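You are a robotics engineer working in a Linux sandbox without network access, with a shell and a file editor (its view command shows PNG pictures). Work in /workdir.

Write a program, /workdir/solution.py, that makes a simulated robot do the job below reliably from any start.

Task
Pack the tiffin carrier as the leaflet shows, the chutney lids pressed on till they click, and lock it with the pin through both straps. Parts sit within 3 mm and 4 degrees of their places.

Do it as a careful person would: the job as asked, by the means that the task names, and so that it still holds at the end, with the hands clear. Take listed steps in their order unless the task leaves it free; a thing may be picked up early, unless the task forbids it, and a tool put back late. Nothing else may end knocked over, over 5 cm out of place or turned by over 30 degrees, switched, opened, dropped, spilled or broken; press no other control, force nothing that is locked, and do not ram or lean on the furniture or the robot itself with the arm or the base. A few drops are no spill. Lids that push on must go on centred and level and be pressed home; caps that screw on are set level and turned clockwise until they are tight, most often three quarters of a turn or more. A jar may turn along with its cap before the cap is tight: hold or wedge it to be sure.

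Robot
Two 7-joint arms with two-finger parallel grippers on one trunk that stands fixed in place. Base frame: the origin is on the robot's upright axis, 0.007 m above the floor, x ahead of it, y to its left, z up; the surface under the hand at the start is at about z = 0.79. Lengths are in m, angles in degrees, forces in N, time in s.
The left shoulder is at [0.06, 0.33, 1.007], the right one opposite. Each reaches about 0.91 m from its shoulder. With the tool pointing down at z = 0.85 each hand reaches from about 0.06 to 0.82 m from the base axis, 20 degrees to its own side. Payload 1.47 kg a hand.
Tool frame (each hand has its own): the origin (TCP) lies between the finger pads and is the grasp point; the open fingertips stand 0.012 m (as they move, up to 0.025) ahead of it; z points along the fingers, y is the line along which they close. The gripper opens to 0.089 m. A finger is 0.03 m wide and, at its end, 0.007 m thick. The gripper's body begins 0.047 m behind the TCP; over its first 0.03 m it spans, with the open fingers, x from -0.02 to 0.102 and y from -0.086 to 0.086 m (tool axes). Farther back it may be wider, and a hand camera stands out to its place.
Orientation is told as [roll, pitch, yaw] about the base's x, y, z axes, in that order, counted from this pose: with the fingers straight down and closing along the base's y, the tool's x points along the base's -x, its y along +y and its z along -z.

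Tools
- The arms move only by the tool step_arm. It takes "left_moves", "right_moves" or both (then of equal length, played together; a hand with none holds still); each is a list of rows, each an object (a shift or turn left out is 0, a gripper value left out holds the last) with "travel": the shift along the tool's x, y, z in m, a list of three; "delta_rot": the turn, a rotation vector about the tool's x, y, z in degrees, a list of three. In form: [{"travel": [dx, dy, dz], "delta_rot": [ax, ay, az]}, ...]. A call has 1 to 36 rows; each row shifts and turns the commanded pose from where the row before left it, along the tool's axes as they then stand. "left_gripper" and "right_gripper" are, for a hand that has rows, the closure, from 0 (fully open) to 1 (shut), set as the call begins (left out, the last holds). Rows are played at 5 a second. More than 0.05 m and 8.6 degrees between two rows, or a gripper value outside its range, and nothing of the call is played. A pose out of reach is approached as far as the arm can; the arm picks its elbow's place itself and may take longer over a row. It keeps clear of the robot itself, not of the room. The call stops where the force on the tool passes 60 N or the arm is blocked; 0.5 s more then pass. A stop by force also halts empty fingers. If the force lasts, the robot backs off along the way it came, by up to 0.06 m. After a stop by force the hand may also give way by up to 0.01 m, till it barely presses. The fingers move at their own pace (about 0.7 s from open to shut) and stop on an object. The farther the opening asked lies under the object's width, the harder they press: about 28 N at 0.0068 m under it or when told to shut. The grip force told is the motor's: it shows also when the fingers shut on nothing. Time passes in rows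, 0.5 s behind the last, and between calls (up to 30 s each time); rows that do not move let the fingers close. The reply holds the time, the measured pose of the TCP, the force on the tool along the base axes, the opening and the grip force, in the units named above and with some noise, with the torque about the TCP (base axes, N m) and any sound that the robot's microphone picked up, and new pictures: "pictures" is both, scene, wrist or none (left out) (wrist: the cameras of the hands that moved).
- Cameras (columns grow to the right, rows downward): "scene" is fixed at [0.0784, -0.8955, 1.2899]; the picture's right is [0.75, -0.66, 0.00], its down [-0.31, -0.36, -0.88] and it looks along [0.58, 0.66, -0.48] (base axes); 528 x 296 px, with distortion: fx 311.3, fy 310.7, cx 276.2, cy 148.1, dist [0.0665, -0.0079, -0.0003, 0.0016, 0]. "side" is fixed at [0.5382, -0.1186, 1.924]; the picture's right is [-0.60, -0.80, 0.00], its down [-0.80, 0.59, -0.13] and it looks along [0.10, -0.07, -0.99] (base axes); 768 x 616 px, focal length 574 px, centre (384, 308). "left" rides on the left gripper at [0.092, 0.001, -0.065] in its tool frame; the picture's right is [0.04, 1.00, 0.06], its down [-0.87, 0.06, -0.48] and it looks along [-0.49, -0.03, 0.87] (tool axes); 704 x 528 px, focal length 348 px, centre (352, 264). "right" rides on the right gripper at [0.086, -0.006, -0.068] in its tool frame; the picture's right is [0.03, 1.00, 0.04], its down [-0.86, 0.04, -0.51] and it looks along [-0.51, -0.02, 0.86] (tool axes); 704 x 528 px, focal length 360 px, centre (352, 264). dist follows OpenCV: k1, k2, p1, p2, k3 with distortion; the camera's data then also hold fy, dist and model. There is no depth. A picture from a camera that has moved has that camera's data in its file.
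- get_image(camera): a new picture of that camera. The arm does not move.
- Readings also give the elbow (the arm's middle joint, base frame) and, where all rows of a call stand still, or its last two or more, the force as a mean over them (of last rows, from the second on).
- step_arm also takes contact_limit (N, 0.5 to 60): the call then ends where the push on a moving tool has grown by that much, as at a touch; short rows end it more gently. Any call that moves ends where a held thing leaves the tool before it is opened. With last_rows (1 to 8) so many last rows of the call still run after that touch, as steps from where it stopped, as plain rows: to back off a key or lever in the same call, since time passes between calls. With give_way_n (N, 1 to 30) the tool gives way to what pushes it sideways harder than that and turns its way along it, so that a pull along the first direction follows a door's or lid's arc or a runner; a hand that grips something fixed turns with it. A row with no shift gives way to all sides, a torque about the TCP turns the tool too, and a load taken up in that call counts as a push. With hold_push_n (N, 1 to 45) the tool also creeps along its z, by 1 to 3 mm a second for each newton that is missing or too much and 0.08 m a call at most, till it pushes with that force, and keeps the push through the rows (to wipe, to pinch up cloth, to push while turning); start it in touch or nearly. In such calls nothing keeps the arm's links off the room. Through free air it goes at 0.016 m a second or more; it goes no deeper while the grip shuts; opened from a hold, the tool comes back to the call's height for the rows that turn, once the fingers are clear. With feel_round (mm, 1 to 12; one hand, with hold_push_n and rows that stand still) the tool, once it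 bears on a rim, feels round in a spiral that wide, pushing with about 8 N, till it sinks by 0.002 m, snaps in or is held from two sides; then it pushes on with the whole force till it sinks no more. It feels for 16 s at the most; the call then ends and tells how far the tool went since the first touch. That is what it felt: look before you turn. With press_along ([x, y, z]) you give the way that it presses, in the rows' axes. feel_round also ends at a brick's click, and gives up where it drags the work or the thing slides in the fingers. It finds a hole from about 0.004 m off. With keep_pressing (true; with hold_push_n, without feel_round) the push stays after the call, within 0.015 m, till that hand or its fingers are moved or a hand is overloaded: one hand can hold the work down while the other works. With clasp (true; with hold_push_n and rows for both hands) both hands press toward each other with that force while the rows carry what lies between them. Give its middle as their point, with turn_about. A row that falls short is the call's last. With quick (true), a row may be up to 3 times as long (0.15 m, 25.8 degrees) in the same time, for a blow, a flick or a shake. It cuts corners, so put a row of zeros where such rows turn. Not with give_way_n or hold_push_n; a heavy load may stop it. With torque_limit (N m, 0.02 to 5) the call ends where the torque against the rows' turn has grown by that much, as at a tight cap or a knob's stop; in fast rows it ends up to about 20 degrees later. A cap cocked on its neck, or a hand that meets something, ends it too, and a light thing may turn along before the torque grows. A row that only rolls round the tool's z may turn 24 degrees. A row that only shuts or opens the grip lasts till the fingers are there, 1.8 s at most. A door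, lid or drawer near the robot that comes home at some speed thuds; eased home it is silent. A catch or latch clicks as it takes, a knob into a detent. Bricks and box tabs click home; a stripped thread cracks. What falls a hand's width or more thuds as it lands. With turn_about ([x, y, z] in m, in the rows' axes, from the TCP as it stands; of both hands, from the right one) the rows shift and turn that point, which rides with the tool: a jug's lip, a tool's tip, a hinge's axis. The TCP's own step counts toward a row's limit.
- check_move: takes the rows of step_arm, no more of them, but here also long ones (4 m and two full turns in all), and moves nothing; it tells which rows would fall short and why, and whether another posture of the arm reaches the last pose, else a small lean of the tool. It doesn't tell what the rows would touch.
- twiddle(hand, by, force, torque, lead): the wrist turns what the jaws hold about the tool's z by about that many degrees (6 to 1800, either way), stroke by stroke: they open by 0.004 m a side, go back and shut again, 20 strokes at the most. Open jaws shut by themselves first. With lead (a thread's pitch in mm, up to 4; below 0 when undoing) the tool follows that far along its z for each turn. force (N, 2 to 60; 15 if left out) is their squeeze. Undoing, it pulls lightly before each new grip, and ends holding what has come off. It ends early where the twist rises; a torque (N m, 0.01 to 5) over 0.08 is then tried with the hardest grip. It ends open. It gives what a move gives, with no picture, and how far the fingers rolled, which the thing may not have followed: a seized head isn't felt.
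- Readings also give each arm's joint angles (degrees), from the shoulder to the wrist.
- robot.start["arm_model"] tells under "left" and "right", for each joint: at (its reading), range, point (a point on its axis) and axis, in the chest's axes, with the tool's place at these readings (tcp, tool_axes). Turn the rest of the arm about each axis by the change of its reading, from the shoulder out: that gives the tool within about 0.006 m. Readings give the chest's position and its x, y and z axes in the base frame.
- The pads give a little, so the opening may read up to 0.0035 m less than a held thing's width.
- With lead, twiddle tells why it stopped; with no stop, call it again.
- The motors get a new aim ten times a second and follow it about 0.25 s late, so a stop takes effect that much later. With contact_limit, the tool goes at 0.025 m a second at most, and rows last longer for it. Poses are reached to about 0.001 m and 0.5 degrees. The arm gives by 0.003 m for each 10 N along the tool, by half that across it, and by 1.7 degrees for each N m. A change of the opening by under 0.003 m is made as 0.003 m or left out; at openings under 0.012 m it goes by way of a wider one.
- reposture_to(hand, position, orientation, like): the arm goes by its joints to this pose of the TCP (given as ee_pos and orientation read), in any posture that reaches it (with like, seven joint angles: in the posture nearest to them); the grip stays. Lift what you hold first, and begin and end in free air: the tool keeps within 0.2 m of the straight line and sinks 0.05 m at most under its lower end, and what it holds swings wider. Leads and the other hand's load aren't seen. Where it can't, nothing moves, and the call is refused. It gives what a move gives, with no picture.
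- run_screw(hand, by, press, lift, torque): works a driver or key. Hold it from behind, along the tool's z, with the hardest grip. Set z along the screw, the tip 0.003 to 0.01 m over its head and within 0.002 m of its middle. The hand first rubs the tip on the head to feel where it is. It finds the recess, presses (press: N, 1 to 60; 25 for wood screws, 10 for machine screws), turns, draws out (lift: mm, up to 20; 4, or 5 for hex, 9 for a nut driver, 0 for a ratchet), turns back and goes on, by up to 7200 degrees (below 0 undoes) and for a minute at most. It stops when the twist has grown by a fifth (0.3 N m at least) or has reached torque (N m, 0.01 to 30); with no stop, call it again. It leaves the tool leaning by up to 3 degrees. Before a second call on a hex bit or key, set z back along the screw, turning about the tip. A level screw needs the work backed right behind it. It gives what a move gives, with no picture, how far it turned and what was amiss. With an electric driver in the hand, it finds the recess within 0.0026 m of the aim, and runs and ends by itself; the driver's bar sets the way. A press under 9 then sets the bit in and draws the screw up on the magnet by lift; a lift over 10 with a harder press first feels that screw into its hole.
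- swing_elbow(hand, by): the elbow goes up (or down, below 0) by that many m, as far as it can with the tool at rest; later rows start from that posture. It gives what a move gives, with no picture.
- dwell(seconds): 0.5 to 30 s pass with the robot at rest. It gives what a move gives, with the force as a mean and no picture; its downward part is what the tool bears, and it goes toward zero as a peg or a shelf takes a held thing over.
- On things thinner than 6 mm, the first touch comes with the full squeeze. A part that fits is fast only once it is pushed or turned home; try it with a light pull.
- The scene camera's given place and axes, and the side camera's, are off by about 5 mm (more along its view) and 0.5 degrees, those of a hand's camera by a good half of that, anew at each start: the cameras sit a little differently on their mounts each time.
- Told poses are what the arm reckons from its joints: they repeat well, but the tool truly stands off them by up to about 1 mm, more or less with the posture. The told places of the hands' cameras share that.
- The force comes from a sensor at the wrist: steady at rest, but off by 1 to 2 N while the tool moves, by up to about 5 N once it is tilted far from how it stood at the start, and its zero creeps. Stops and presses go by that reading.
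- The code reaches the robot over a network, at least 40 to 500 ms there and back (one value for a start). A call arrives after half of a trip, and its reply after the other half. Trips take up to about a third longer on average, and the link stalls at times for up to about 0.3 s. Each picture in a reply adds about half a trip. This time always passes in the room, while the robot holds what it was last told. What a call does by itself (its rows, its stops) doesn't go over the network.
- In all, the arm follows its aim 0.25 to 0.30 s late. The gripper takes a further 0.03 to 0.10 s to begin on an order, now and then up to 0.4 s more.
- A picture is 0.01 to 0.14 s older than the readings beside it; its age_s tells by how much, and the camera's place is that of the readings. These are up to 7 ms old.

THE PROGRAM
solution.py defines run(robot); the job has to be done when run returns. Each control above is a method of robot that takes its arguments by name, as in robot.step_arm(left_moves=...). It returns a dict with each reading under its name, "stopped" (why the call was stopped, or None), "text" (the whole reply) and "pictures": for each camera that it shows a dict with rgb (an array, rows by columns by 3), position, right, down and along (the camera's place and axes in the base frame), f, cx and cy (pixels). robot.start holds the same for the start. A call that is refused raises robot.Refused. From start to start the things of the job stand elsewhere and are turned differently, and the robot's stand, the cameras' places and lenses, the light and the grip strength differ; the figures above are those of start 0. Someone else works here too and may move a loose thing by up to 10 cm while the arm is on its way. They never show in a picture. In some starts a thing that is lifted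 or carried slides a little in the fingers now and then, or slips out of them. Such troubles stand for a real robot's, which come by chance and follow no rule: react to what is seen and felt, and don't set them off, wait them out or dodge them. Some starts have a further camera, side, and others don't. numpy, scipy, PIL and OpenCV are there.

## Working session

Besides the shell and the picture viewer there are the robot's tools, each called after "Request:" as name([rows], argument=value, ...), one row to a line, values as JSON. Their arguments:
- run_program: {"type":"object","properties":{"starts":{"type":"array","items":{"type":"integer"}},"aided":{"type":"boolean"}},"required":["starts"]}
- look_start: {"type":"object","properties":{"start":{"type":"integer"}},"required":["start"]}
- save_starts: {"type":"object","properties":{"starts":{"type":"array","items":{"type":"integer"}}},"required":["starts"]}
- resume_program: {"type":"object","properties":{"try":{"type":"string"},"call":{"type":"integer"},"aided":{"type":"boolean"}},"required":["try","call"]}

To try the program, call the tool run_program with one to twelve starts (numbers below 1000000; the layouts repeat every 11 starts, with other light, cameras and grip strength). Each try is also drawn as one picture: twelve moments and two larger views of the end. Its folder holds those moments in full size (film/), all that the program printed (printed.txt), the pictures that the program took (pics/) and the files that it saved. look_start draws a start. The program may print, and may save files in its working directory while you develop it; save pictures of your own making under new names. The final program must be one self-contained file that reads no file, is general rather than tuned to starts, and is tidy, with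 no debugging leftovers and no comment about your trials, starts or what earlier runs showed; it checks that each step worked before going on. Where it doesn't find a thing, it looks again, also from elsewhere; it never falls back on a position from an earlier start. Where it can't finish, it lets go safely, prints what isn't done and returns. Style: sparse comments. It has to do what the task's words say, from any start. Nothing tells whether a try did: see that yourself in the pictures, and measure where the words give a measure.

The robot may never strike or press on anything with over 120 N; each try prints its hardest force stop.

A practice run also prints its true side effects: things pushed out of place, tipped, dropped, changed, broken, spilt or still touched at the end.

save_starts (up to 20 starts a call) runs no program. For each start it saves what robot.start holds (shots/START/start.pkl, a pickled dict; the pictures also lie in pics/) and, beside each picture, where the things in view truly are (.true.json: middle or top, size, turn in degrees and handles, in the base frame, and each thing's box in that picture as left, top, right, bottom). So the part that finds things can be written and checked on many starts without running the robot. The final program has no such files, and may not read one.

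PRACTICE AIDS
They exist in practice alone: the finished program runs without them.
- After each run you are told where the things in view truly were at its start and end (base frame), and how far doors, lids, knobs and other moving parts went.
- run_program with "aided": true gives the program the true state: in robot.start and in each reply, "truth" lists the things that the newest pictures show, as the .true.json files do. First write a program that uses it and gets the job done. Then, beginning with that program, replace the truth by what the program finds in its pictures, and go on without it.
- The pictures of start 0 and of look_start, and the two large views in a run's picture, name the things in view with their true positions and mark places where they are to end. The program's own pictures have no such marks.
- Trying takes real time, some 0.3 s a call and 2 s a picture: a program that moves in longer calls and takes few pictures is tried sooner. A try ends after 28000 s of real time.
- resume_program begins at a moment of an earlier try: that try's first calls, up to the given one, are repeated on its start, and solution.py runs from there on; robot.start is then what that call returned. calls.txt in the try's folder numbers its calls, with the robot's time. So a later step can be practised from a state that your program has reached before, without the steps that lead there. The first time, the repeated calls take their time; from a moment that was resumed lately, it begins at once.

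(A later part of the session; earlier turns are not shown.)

```bash
cd /workdir && wc -l src/*.py && cat src/g_hands.py
```

```text
   96 src/a_geom.py
  182 src/b_view.py
  252 src/c_things.py
  166 src/d_arm.py
  136 src/e_scene.py
  188 src/f_plan.py
  238 src/g_hands.py
  376 src/h_job.py
 1634 total


# Where the leaflet puts things, in mm at scale 1: x runs to the right-hand strap, y away from the reader.
TIN_FEET, TIN_FLOOR, LID_FOOT, CAP_FOOT = (4.5, 44.6), 3.6, 85.0, 17.1
IDLI_PLACES = [heading(a) * 28 for a in (90, 210, 330)]
POT_PLACES = {'red pot': Y * 26.5, 'green pot': -Y * 26.5}
PIN_GAP, PIN_CLEAR = 3.7, PIN_TIP - PIN_HEAD + 8
HARDEST_PRESS = 48
MOST_SNAGS = 12
PARTS = collections.Counter({'frame': 1, 'tin': 2, 'lid': 1, 'dish': 1, 'red pot': 1, 'green pot': 1, 'cap': 2, 'pin': 1, 'idli': 3})
# How a load may shift (mm) and turn (degrees) in the fingers, in the tool's axes. Pots mirror too much to be measured there.
PLAY = {'tin': ((2, 1, 8), (3, 6, 2)), 'frame': ((4, 1, 8), (3, 6, 2)), 'lid': ((4, 1, 8), (6, 6, 1)), 'pin': ((1, 1, 4), (0, 1, 2)),
        'cap': ((2, 1, 3), (0, 1, 0)), 'idli': ((2, 1, 3), (0, 1, 0))}
SURVEY = ((0.44, 0.52, 1.22, 0, 46), (0.66, 0.38, 1.2, 0, 24), (0.62, 0.06, 1.2, -15, 27), (0.45, 0.16, 1.22, -10, 46))


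class Hands:
    """Looking, picking up and putting down."""

    def __init__(self, robot):
        readings = dict(robot.start)
        self.arms = [Arm(robot, readings, name) for name in ('left', 'right')]
        self.scene = Scene()
        self.planner = Planner(self.scene)
        self.calibrated = False

    def other(self, arm):
        return self.arms[arm is self.arms[0]]

    @staticmethod
    def rest_pose(arm):
        return np.array([0.40, 0.46 * arm.side, 1.22]), hand_axes(15 * arm.side, 20)

    def travel(self, arm, p, R, width=None):
        for _ in range(2):
            if self.scene.things:
                stopped = arm.play(self.planner.route(arm, p, R, arm.width if width is None else width), width)
            else:
                stopped = arm.go(p, R, width=width)
            if stopped:
                raise Snag('the %s arm was stopped: %s' % (arm.name, stopped))
            if norm(arm.p - p) < 0.012:
                return
        raise Snag('the %s arm does not reach' % arm.name)

    def withdraw(self, arm):
        if norm(arm.p - self.rest_pose(arm)[0]) > 0.02:
            self.travel(arm, *self.rest_pose(arm))

    def get_ready(self):
        for arm in self.arms:
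            arm.play([(arm.p * FLAT + UP * max(1.14, arm.p[2]), arm.R)])
        for arm in sorted(self.arms, key=lambda a: -a.side * a.p[1]):
            arm.unwind(*self.rest_pose(arm))

    def sweep(self, offset=0.0):
        """Pictures of the whole table from both hands."""
        views = []
        for arm in self.arms:
            self.withdraw(self.other(arm))
            for x, y, z, facing, lean in SURVEY:
                R = hand_axes(facing * arm.side, lean)
                self.travel(arm, arm.within_reach(np.array([x - offset, (y + offset) * arm.side, z]), R), R, 0.014)
                views.append(arm.look())
            arm.lens.learn_table(views[-len(SURVEY):])
        return views

    def learn_cameras(self, views):
        """Finds how the cameras truly sit, by looking at the rims from all sides."""
        rings = carrier_rings(views)
        self.scene.gauge(rings)
        self.scene.take_stock(views, PARTS, [])
        closer = []
        for arm in self.arms[::-1]:
            self.withdraw(self.other(arm))
            ring = min(rings, key=lambda r: norm(r.p - arm.shoulder))
            rim = ring.world(heading(np.arange(0, 360, 15)) * 59)
            for facing, lean in ((-130, -5), (-45, 30), (50, 0), (135, 25)):
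                axes = [hand_axes(bearing(ring.p - arm.shoulder) + facing, lean - less) for less in (0, 15, 30)]
                self.travel(arm, *self.planner.viewpoint(arm, rim, axes, axes[0] @ unit(UP - 0.4 * X), 0.27), OPEN)
                closer.append(arm.look())
        calibrate(views + closer, rings)
        self.scene.gauge(rings)
        for arm in self.arms:
            arm.aim = arm.p, arm.R
        self.calibrated = True

    def view_of(self, arm, points, direction=-UP, distance=0.22, beside=None):
        """Moves the arm's camera to where it sees the points, keeping off the arm `beside`, and looks."""
        toward = bearing(points.mean(0) - arm.shoulder)
        axes = [arm.R] + [hand_axes(toward + a, lean) for a in range(-150, 151, 30) for lean in (-20, 0, 15, 30, 45)]
        busy = beside and hand_points(round(beside.width / MM), 14 * MM)[0] @ beside.R.T + beside.p
        self.travel(arm, *self.planner.viewpoint(arm, points, axes, direction, distance, busy))
        view = arm.look()
        for box in finger_boxes(beside.width) + HAND_BOXES if beside else []:
            view.paint(view.clear, corners(box) @ beside.R.T + beside.p, 0, 4)
        return view

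    @staticmethod
    def refit(thing, view):
        """Corrects the place of a thing that should be about where it was last seen."""
        twin = copy.copy(thing)
        twin.seek([view], 14)
        share = twin.fit([view], 3, twist=(0, 0, 10 * (thing.kind in BOXES)))
        if 0.25 < share < 0.5:
            # Where the table is not behind it, its outline is an edge all the same.
            twin.cue = 'any'
            share = twin.fit([view], 1.2, (1, 1, 0)) - 0.1
        if share >= 0.5:
            thing.p, thing.R = twin.p, twin.R
        return share >= 0.5

    def resight(self, thing, view):
        if not self.refit(thing, view):
            raise Snag('the %s is not where it was' % thing.kind)

    def pick(self, thing, plan, lift=0.012):
        arm, grasp, (_, axes), _ = plan
        axes = thing.R.T @ axes
        opening = grasp.width + SPARE[thing.kind][thing.packed] * MM
        self.withdraw(self.other(arm))

        def pose(rise=0.0):
            return thing.p + thing.R @ axes @ grasp.p + UP * rise, thing.R @ axes @ grasp.R

        rise = 0.11 if thing.kind in ('tin', 'lid') else 0.08
        p, R = pose(rise)
        self.travel(arm, arm.within_reach(p - R[:, 1] * R[2, 1] * rise, R), R, opening)
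        self.resight(thing, arm.look())
        self.travel(arm, *pose(min(thing.hull[:, 2].max(), 0.035) + 0.01))
        if copy.copy(thing).fit([arm.look()], 2, (3, 3, 0)) < 0.25:
            raise Snag('the %s is not where it was' % thing.kind)
        if arm.go(*pose(), contact_limit=3) and arm.p[2] > pose()[0][2] + 2.5 * MM:
            raise Snag('the fingers met something at the %s' % thing.kind)
        if thing.kind == 'idli':
            arm.grip(grasp.width - 3 * MM)
            if arm.squeeze < 2:
                arm.grip(grasp.width + 2 * MM)
                arm.grip(grasp.width - 4 * MM)
            held = arm.squeeze > 0.8
        else:
            arm.grip(grasp.width - 6 * MM if thing.kind == 'pot' else 0)
            held = arm.squeeze > 5 and -min(4 * MM, 0.6 * grasp.width) < arm.width - grasp.width < 3 * MM
        if not held:
            arm.grip(opening)
            raise Snag('the fingers missed the %s' % thing.kind)
        thing.p, thing.R = thing.p + arm.R[:, 1] * (arm.R[:, 1] @ (arm.p - pose()[0])), thing.R @ axes
        arm.take(thing)
        arm.shift(UP * lift)
        return arm

    @staticmethod
    def check_load(arm):
        """Looks at how the load sits in the fingers; returns the view, with the load masked."""
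        view, load = arm.look(), arm.load
        found = [(0.4, load)]
        for k in range(3 * (load.kind in PLAY)):
            twin = copy.copy(load)
            twin.p, twin.cue = load.p - UP * 5 * k * MM, load.cue if load.kind == 'tin' else 'any'
            found.append((twin.fit([view], 3.5, *PLAY[load.kind], (arm.p + arm.R[:, 2] * 0.015, arm.R)) - 0.08 * k, twin))
        best = max(found, key=lambda f: f[0])[1]
        load.p, load.R = best.p, best.R
        arm.take(load)
        view.hide(load)
        return view

    @staticmethod
    def lower(arm, p, R):
        """Lets the load down to a pose till it bears; returns how far above that it stopped."""
        kind = arm.load.kind
        limit = 4 if kind in ('tin', 'lid', 'frame') else 2.5
        p, R = arm.putting(p, R)
        near = p + UP * {'cap': 11, 'idli': 4, 'pot': 4}.get(kind, 8) * arm.load.scale * MM
        if arm.p[2] < near[2] + 2 * MM or not arm.go(near, R, contact_limit=limit):
            arm.go(near, R)
            arm.go(p - UP * (0.5 if kind == 'idli' else 7) * MM, R, step=2 * MM, contact_limit=limit)
        return arm.p[2] - p[2]

    @staticmethod
    def let_go(arm):
        load, arm.load = arm.load, None
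        arm.grip(grasps_of(load)[0].width + SPARE[load.kind][1] * MM)
        arm.go(arm.within_reach(arm.p + UP * 0.045, arm.R), step=0.015)

    def set_down(self, arm, p, R):
        """Lowers the load onto a flat place; one that lands early may have slid in the fingers."""
        for _ in range(3):
            if self.lower(arm, p, R) < (3 if arm.load.kind in PLAY else 15) * MM:
                return
            self.check_load(arm)
            if arm.load.outline_points()[:, 2].min() - p[2] < 4 * MM:
                return
            arm.shift(UP * 8 * MM)
        raise Snag('something is under the %s' % arm.load.kind)

    def put_down(self, arm, pose):
        thing = arm.load
        self.travel(arm, *arm.putting(*pose, 0.03))
        self.check_load(arm)
        self.set_down(arm, *pose)
        self.let_go(arm)
        thing.p, thing.R = pose

    def move(self, thing, poses):
        """Takes a thing to one of these poses, if a hand can."""
        plan = self.planner.choose(self.arms, thing, poses, 0.03)
        if plan:
            self.put_down(self.pick(thing, plan), plan[3])
        return bool(plan)

    def set_aside(self, thing, avoid):
        """Puts a thing where it is out of the way and easy to take; food stays in its dish."""
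        dishes = [dish for dish in self.scene.all('dish') if dish.footprint_distance(thing.p) < 0]
        if dishes:
            poses = alike(thing.kind, dishes[0].p * FLAT + UP * thing.p[2], thing.R)
        else:
            poses = self.planner.free_poses(self.arms, thing, avoid)
        if not self.move(thing, poses):
            raise Snag('the %s cannot be got at' % thing.kind)

    def free_hands(self):
        """Puts back what the hands still hold and takes them clear of the table."""
        if not self.scene.things:
            self.get_ready()
            return
        for arm in sorted(self.arms, key=lambda a: a.holding):
            load = arm.load
            with contextlib.suppress(Snag):
                if arm.holding and not load.packed:
                    self.put_down(arm, arm.origin)
            if arm.holding:
                arm.go(arm.p * FLAT + UP * self.scene.z, contact_limit=3)
                self.let_go(arm)
            if load and load.packed:
                load.p, load.R = arm.origin
            arm.load = None
            arm.go(arm.within_reach(arm.p * FLAT + UP * max(arm.p[2], self.scene.z + 0.2), arm.R))
            self.withdraw(arm)
```

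```bash
cd /workdir && cat src/h_job.py
```

```text
class Packer(Hands):
    """The leaflet's steps. Each may be begun again after a snag and goes on from what is packed."""

    def __init__(self, robot):
        super().__init__(robot)
        self.frame, self.slots = None, {}

    def packed(self, *kinds):
        return sorted((t for t in self.scene.things if t.packed and (t.kind in kinds or not kinds)), key=lambda t: t.p[2])

    def unpack(self, thing):
        thing.packed = False
        self.slots = {place: other for place, other in self.slots.items() if other is not thing}

    def spare(self, name):
        """The parts of this name that have no place yet; first any that fell into the carrier."""
        found = [t for t in self.scene.things if t.name == name and t not in self.slots.values()]
        if not found:
            raise Snag('no %s is to be seen' % name)
        return [t for t in found if t.packed] or found

    def missing(self, things):
        return PARTS - collections.Counter(t.name for t in {*things, *self.slots.values()})

    def look_round(self, attempt):
        """Finds the carrier and all the loose parts, from other places at each attempt."""
        views = self.sweep(0.04 * (attempt % 3))
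        if not self.calibrated:
            self.learn_cameras(views)
        if self.frame and len(self.packed()) == 1:
            self.frame.packed, self.frame = False, None
        if self.frame:
            self.find_carrier(views)
        self.scene.take_stock(views, self.missing(self.packed()), self.packed())
        if self.frame:
            self.look_down(self.nearest_arm())
            for name in self.missing(self.scene.things):
                if name.endswith(('idli', 'pot', 'cap')) and self.top().kind == 'tin':
                    self.search_tin(*name.split()[::-1])

    def search_tin(self, kind, cue='any'):
        """Looks in the open tin for a small thing that may have fallen into it."""
        arm, tin = self.nearest_arm(), self.top()
        views = [self.view_of(arm, self.carrier_points(), unit(side * X - UP), 0.19 * self.scene.scale) for side in (0.25, -0.25)]
        for view, other in itertools.product(views, self.packed('idli', 'pot', 'cap')):
            if other.p[2] > tin.p[2]:
                view.hide(other)
        found = []
        for height in (0, 24) if kind == 'cap' else (0,):
            thing = Thing(kind, tin.world(UP * (TIN_FLOOR + height)), self.scene.scale, cue=cue)
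            thing.seek(views, 35 * self.scene.scale, 0)
            found.append((thing.fit(views, 3, (6, 6, 6), (15, 15, 0)), thing))
        share, thing = max(found, key=lambda f: f[0])
        if share > 0.6:
            thing.packed, thing.R = True, np.eye(3)
            self.scene.things.append(thing)

    def top(self):
        return self.packed('frame', 'tin', 'lid')[-1]

    def carrier_points(self):
        top = self.top()
        radius, height = PROFILE[top.kind][0]
        straps = [[x * STRAP_OUT, y * STRAP_HALF, z] for x in (-1, 1) for y in (-1, 1) for z in (HOLE_HEIGHT, STRAP_TOP)]
        return np.r_[top.world(heading(np.arange(0, 360, 20)) * radius + UP * height), self.frame.world(straps)]

    def shift_carrier(self, shift, yaw=0.0):
        centre, spin = self.frame.p, turn(UP * yaw)
        for thing in self.packed():
            thing.p, thing.R = centre + shift + spin @ (thing.p - centre), spin @ thing.R

    def resight(self, thing, view):
        """A packed part seen from a new posture shows how the whole carrier lies for that posture."""
        before = thing.p
        super().resight(thing, view)
        if thing.packed and norm(thing.p - before) < 3 * MM:
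            shift, thing.p = thing.p - before, before
            self.shift_carrier(shift)

    def find_carrier(self, views):
        top, frame = self.top(), copy.copy(self.frame)
        found = [t for t in self.scene.spot(views, top.kind, height=frame.local(top.p)[2]) if norm(t.p - top.p) < 0.15]
        if not found:
            raise Snag('the carrier is not to be seen')
        self.shift_carrier(found[0].p - top.p)
        frame.p = self.frame.p
        frame.spin(views, frame.yaw + np.arange(-60, 61, 2.0))
        self.shift_carrier(0, wrap(frame.yaw - self.frame.yaw))

    def locate_carrier(self, view, most=0.015):
        top = copy.copy(self.top())
        if not self.refit(top, view) or norm(top.p - self.top().p) > most:
            raise Snag('the carrier is not where it was')
        self.shift_carrier(top.p - self.top().p)
        self.top().R = top.R

    def look_down(self, arm, also=np.zeros((0, 3)), beside=None):
        """Measures the carrier from straight above, where its straps stand out against the table."""
        if not beside:
            self.withdraw(self.other(arm))
        view = self.view_of(arm, np.r_[self.carrier_points(), also], -UP, 0.19 * self.scene.scale, beside)
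        self.locate_carrier(view)
        twins = [copy.copy(self.frame) for _ in range(13)]
        for twin, yaw in zip(twins, np.linspace(-9, 9, 13)):
            twin.p, twin.R = self.top().p * FLAT + UP * twin.p[2], turn(UP * yaw) @ twin.R
            twin.seek([view], 6)
            twin.fit([view], 2, (4, 4, 0), (0, 0, 4))
        match, twin = max(((t.contrast([view])[0], t) for t in twins), key=lambda m: m[0])
        if match < 0.3:
            raise Snag('the carrier has turned')
        self.frame.p, self.frame.R = twin.p, twin.R
        return view

    def place_at(self, point, yaw=0):
        """Tells a place in the carrier as that was last seen; places in a tin share its play in the frame."""
        def place():
            tins = [t for t in self.packed('tin') if 2 < point[2] - self.frame.local(t.p)[2] < 30]
            play = sum((t.p - self.frame.p) * FLAT for t in tins)
            return self.frame.world(point) + play / 2, self.frame.R @ turn(UP * yaw)
        return place

    def take_for(self, things, place, rise, lift=0.012):
        """Picks one of the things up so that it can go to the place; returns the arm and the load's goal."""
        for relay in (True, False):
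            for thing in sorted(things, key=lambda t: norm(t.p - self.frame.p)):
                plan = self.planner.choose(self.arms, thing, alike(thing.kind, *place()), rise)
                if plan:
                    axes = place()[1].T @ plan[3][1]
                    return self.pick(thing, plan, lift), lambda: (place()[0], place()[1] @ axes)
            if relay and not things[0].packed:
                self.set_aside(things[0], self.frame.p)
        raise Snag('the %s cannot be got at' % things[0].kind)

    def fetch(self, things, place, rise):
        """Brings one of the things to hover `rise` above its place."""
        arm, goal = self.take_for(things, place, rise)
        self.unpack(arm.load)
        axes = [arm.putting(*goal())[1]]
        self.travel(arm, *self.planner.viewpoint(arm, self.carrier_points(), axes, -UP, 0.14 * self.scene.scale))
        self.locate_carrier(self.check_load(arm), 0.006 if self.frame.filled else 0.015)
        self.travel(arm, *arm.putting(*goal(), rise))
        self.check_load(arm)
        arm.go(*arm.putting(*goal(), rise))
        return arm, goal

    def seat(self, arm, goal):
        """Lowers a tin or the lid into its seat, edging away from whatever holds it up, and centres it."""
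        p, R = goal()
        aside = play = ([t for t in self.packed('frame', 'tin') if t is not arm.load][-1].p - p) * FLAT / 2
        for _ in range(7):
            arm.play([], rest=2)
            force, moment = arm.force, arm.moment
            if self.lower(arm, p + aside, R) > 2 * MM:
                arm.shift(-UP * 5 * MM, rest=2, pressing=True)
                contact = arm.p + np.cross(UP, arm.moment - moment) / max((arm.force - force)[2], 1)
                aside = aside + unit((arm.load.p - contact) * FLAT) * 1.1 * MM
                arm.shift(UP * 5 * MM)
            if arm.p[2] - arm.putting(p, R)[0][2] <= 2 * MM:
                arm.shift(-play)
                return
            arm.shift(UP * 4 * MM)
            self.check_load(arm)
            arm.go(*arm.putting(p + aside, R, arm.load.p[2] - p[2]))
        raise Snag('the %s does not go home' % arm.load.kind)

    def leave(self, arm, goal):
        """Lets go of a part that is now packed."""
        thing, pose = arm.load, goal()
        self.let_go(arm)
        (thing.p, thing.R), thing.packed = pose, True
        if thing.kind in ('tin', 'lid'):
            self.frame.filled = self.frame.local(thing.p)[2] + PROFILE[thing.kind][0][1]
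        if thing.kind in ('cap', 'idli', 'pin'):
            thing.cue = 'any'
        return thing

    def nearest_arm(self):
        return min(self.arms, key=lambda a: norm(a.p - self.frame.p))

    def in_place(self, thing, place, within):
        """Looks whether a packed part sits level and within so many mm of its place."""
        arm = self.nearest_arm()
        view = self.look_down(arm)
        if thing.kind in ('tin', 'lid'):
            twin = copy.copy(thing)
            slant = self.view_of(arm, self.carrier_points(), unit(-UP - unit(arm.R[:, 0] * FLAT)), 0.19 * self.scene.scale)
            twin.fit([view, slant], 3, (6, 6, 6), (8, 8, 0))
            if norm(swing(UP, twin.R[:, 2])) > {'tin': 1.5, 'lid': 3}[thing.kind]:
                return False
        elif thing.fit([view], 4, (8, 8, 0)) < 0.4 and not self.refit(thing, view):
            self.unpack(thing)
            raise Snag('the %s is not in the carrier' % thing.name)
        askew = thing.kind == 'lid' and abs(wrap(thing.yaw - self.frame.yaw - 90, 180)) > within
        return not askew and norm((thing.p - place()[0]) * FLAT) < within * MM

    def pack(self, name, point, rise=55, within=1.4):
        """Puts a part in its place and corrects it till it is seen to sit there."""
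        place = self.place_at(point, 90 * (name == 'lid'))
        for attempt in range(5):
            thing = self.slots.get(tuple(point))
            if not thing:
                arm, goal = self.fetch(self.spare(name), place, rise * self.scene.scale * MM)
            elif self.in_place(thing, place, min(within + 0.25 * attempt, 2.6)):
                return
            else:
                arm, goal = self.take_for([thing], place, 0.008, 0.006)
            if name in ('tin', 'lid'):
                self.seat(arm, goal)
            else:
                self.set_down(arm, *goal())
            self.slots[tuple(point)] = self.leave(arm, goal)
        raise Snag('the %s does not stay in its place' % name)

    def pack_idlis(self):
        # Tall straps leave the hand little room at the two front places, so there these are filled first.
        order = -1 if STRAP_TOP * self.scene.scale > 128 else 1
        points = [place + UP * (TIN_FEET[0] + TIN_FLOOR) for place in IDLI_PLACES[::order]]
        for point in points:
            self.pack('idli', point, within=2 if tuple(point) in self.slots else 1.4)
        for point in points[:2]:
            self.pack('idli', point, within=2.1)

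    def bring_frame(self):
        """Stands the frame where both hands reach it, its straps left and right."""
        if self.frame:
            return
        frame = self.spare('frame')[0]
        site, yaw, in_the_way = self.planner.work_site(self.arms, frame)
        if norm(site - frame.p) > 0.03 or abs(wrap(yaw - frame.yaw)) > 10:
            for thing in in_the_way:
                self.set_aside(thing, site)
            if not self.move(frame, [(site, turn(UP * yaw))]):
                raise Snag('the frame cannot be got at')
        self.frame, frame.packed = frame, True

    @staticmethod
    def press(arm):
        """Presses straight down till there is a click, making up for how the arm gives, and eases off the same way."""
        p, R, way = arm.p, arm.R, [arm.aim]
        step = -(UP + 0.2 * heading(arm.azimuth(p, R))) * 3 * MM
        while not arm.clicked and arm.force[2] < HARDEST_PRESS and norm(arm.p - p) < 6 * MM:
            drift = (p - arm.p + 0.15 * MM * arm.force) * FLAT
            way.append((arm.aim[0] + step + drift, R @ arm.R.T @ arm.aim[1]))
            if arm.play(way[-1:], pressing=True):
                return
        arm.play(way[::-1], pressing=True)

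    def set_cap(self, pot):
        """Lays a cap on a pot so that its skirt goes over the rim."""
        mm = self.scene.scale * MM
        arm, goal = self.fetch(self.spare('cap'), lambda: (pot.p + UP * CAP_FOOT * mm, self.frame.R), 0.075)
        pot.fit([arm.view], 3, (8, 8, 0))
        for aside in (0 * X, X, -X, Y, -Y, 2 * X, -2 * X):
            p, R = goal()
            if self.lower(arm, p + arm.R @ aside * FLAT * 1.1 * MM, R) < 5.5 * mm:
                return self.leave(arm, goal)
            arm.shift(UP * 4 * MM)
            self.check_load(arm)
        raise Snag('the cap does not go on the %s' % pot.name)

    def press_cap(self, cap):
        """Presses the middle of a cap with the shut fingertips; tells whether it is home."""
        arm = self.nearest_arm()
        cap.fit([self.look_down(arm)], 4, (8, 8, 0))
        p = cap.world(UP * CAP_TOP) + UP * tip_length(0)
        axes = [hand_axes(bearing(p - arm.shoulder) + side) for side in (-90, 90)]
        self.travel(arm, p + UP * 0.015, max(axes, key=lambda R: self.planner.gap(p, R, 0, [cap])), 0)
        arm.go(p - UP * 6 * MM, step=2 * MM, contact_limit=2.5)
        self.press(arm)
        home = arm.clicked or abs(arm.p[2] - p[2]) < 0.8 * MM
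        arm.shift(UP * 0.04)
        return home

    def cap_pot(self, name):
        foot = POT_PLACES[name] + UP * (TIN_FEET[1] + TIN_FLOOR)
        pot, point = self.slots[tuple(foot)], foot + UP * CAP_FOOT
        if pot in self.scene.things:
            for arm in self.arms:
                arm.heard = ''
            cap = self.slots[tuple(point)] = self.slots.get(tuple(point)) or self.set_cap(pot)
            if not self.press_cap(cap) and not self.press_cap(cap):
                del self.slots[tuple(point)]
                raise Snag('the cap of the %s does not click' % name)
            # From here on the cap stands for the closed pot.
            self.scene.things.remove(pot)
        self.pack('cap', point, within=1.8)

    def check_upper_tin(self):
        self.pack('tin', UP * TIN_FEET[1], within=1.9)
        for name in POT_PLACES:
            self.cap_pot(name)

    def pin_place(self, out=0.0):
        return self.frame.world([STRAP_OUT + PIN_GAP + PIN_HEAD + out, 0, HOLE_HEIGHT]), self.frame.R

    def pin_out(self, pin):
        return self.frame.local(pin.p)[0] - (STRAP_OUT + PIN_GAP + PIN_HEAD)

    def watch_pin(self, arm):
        """The free hand's camera measures how the pin stands to the straps."""
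        pin, watcher = arm.load, self.other(arm)
        shaft = pin.world([X * x for x in np.linspace(-PIN_TIP, -100, 8)])
        views = [self.look_down(watcher, shaft, arm),
                 self.view_of(watcher, shaft, self.frame.R @ unit(np.array([0.35, 1, -0.8])), 0.2 * self.scene.scale, arm)]
        pin.cue = 'any'
        if pin.fit(views, 5, (4, 3, 5), (0, 6, 1), (arm.p, pin.R)) < 0.3:
            raise Snag('the pin is not to be seen in the hand')
        arm.take(pin)

    def thread(self, arm):
        """Slides the pin through the straps, feeling round where its tip meets one."""
        for aside in (0 * UP, 0 * UP, UP, -UP, Y, -Y, 2 * UP):
            self.watch_pin(arm)
            start, end = (arm.putting(*self.pin_place(out)) for out in (self.pin_out(arm.load), 0))
            arm.go(start[0] + self.frame.R @ aside * 1.5 * MM, start[1])
            arm.shift(end[0] - start[0], step=4 * MM, contact_limit=2.5)
            if self.pin_out(arm.load) < 1.5:
                return
            arm.shift(self.frame.R[:, 0] * 0.008)
        raise Snag('the pin does not go through')

    def lock(self):
        for attempt in range(4):
            pin = self.spare('pin')[0]
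            if not pin.packed:
                arm, _ = self.take_for([pin], self.pin_place, 0)
                self.travel(arm, *arm.putting(*self.pin_place(PIN_CLEAR)))
                self.check_load(arm)
            elif self.in_place(pin, self.pin_place, 2.1 + 0.25 * attempt):
                return
            else:
                arm, _ = self.take_for([pin], self.pin_place, 0, 0)
            try:
                self.thread(arm)
            except Snag:
                if not pin.packed:
                    arm.shift(self.frame.R[:, 0] * (PIN_CLEAR - self.pin_out(pin)) * pin.scale * MM, step=0.01)
                raise
            self.leave(arm, self.pin_place)
        raise Snag('the pin does not stay in its place')

    def steps(self):
        yield 'the frame', self.bring_frame
        yield 'the lower tin', functools.partial(self.pack, 'tin', UP * TIN_FEET[0], 118, 1.6)
        yield 'the idlis', self.pack_idlis
        yield 'the upper tin', functools.partial(self.pack, 'tin', UP * TIN_FEET[1], 79, 1.6)
        for name, point in POT_PLACES.items():
            yield 'the ' + name, functools.partial(self.pack, name, point + UP * (TIN_FEET[1] + TIN_FLOOR))
        for name in POT_PLACES:
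            yield 'the lid of the ' + name, functools.partial(self.cap_pot, name)
        yield 'the check of the pots', self.check_upper_tin
        yield 'the lid', functools.partial(self.pack, 'lid', UP * LID_FOOT, 38, 1.6)
        yield 'the pin', self.lock


def run(robot):
    job = Packer(robot)
    to_do = collections.deque(job.steps())
    for attempt in range(MOST_SNAGS):
        try:
            job.free_hands()
            job.look_round(attempt)
            job.bring_frame()
            while to_do:
                to_do[0][1]()
                to_do.popleft()
            break
        except (Snag, robot.Refused) as snag:
            print('Snag:', snag)
    try:
        job.free_hands()
    except (Snag, robot.Refused) as snag:
        print('The hands could not be taken clear:', snag)
    print('Not done: ' + ', '.join(name for name, _ in to_do) if to_do else 'The carrier is packed and locked.')
```

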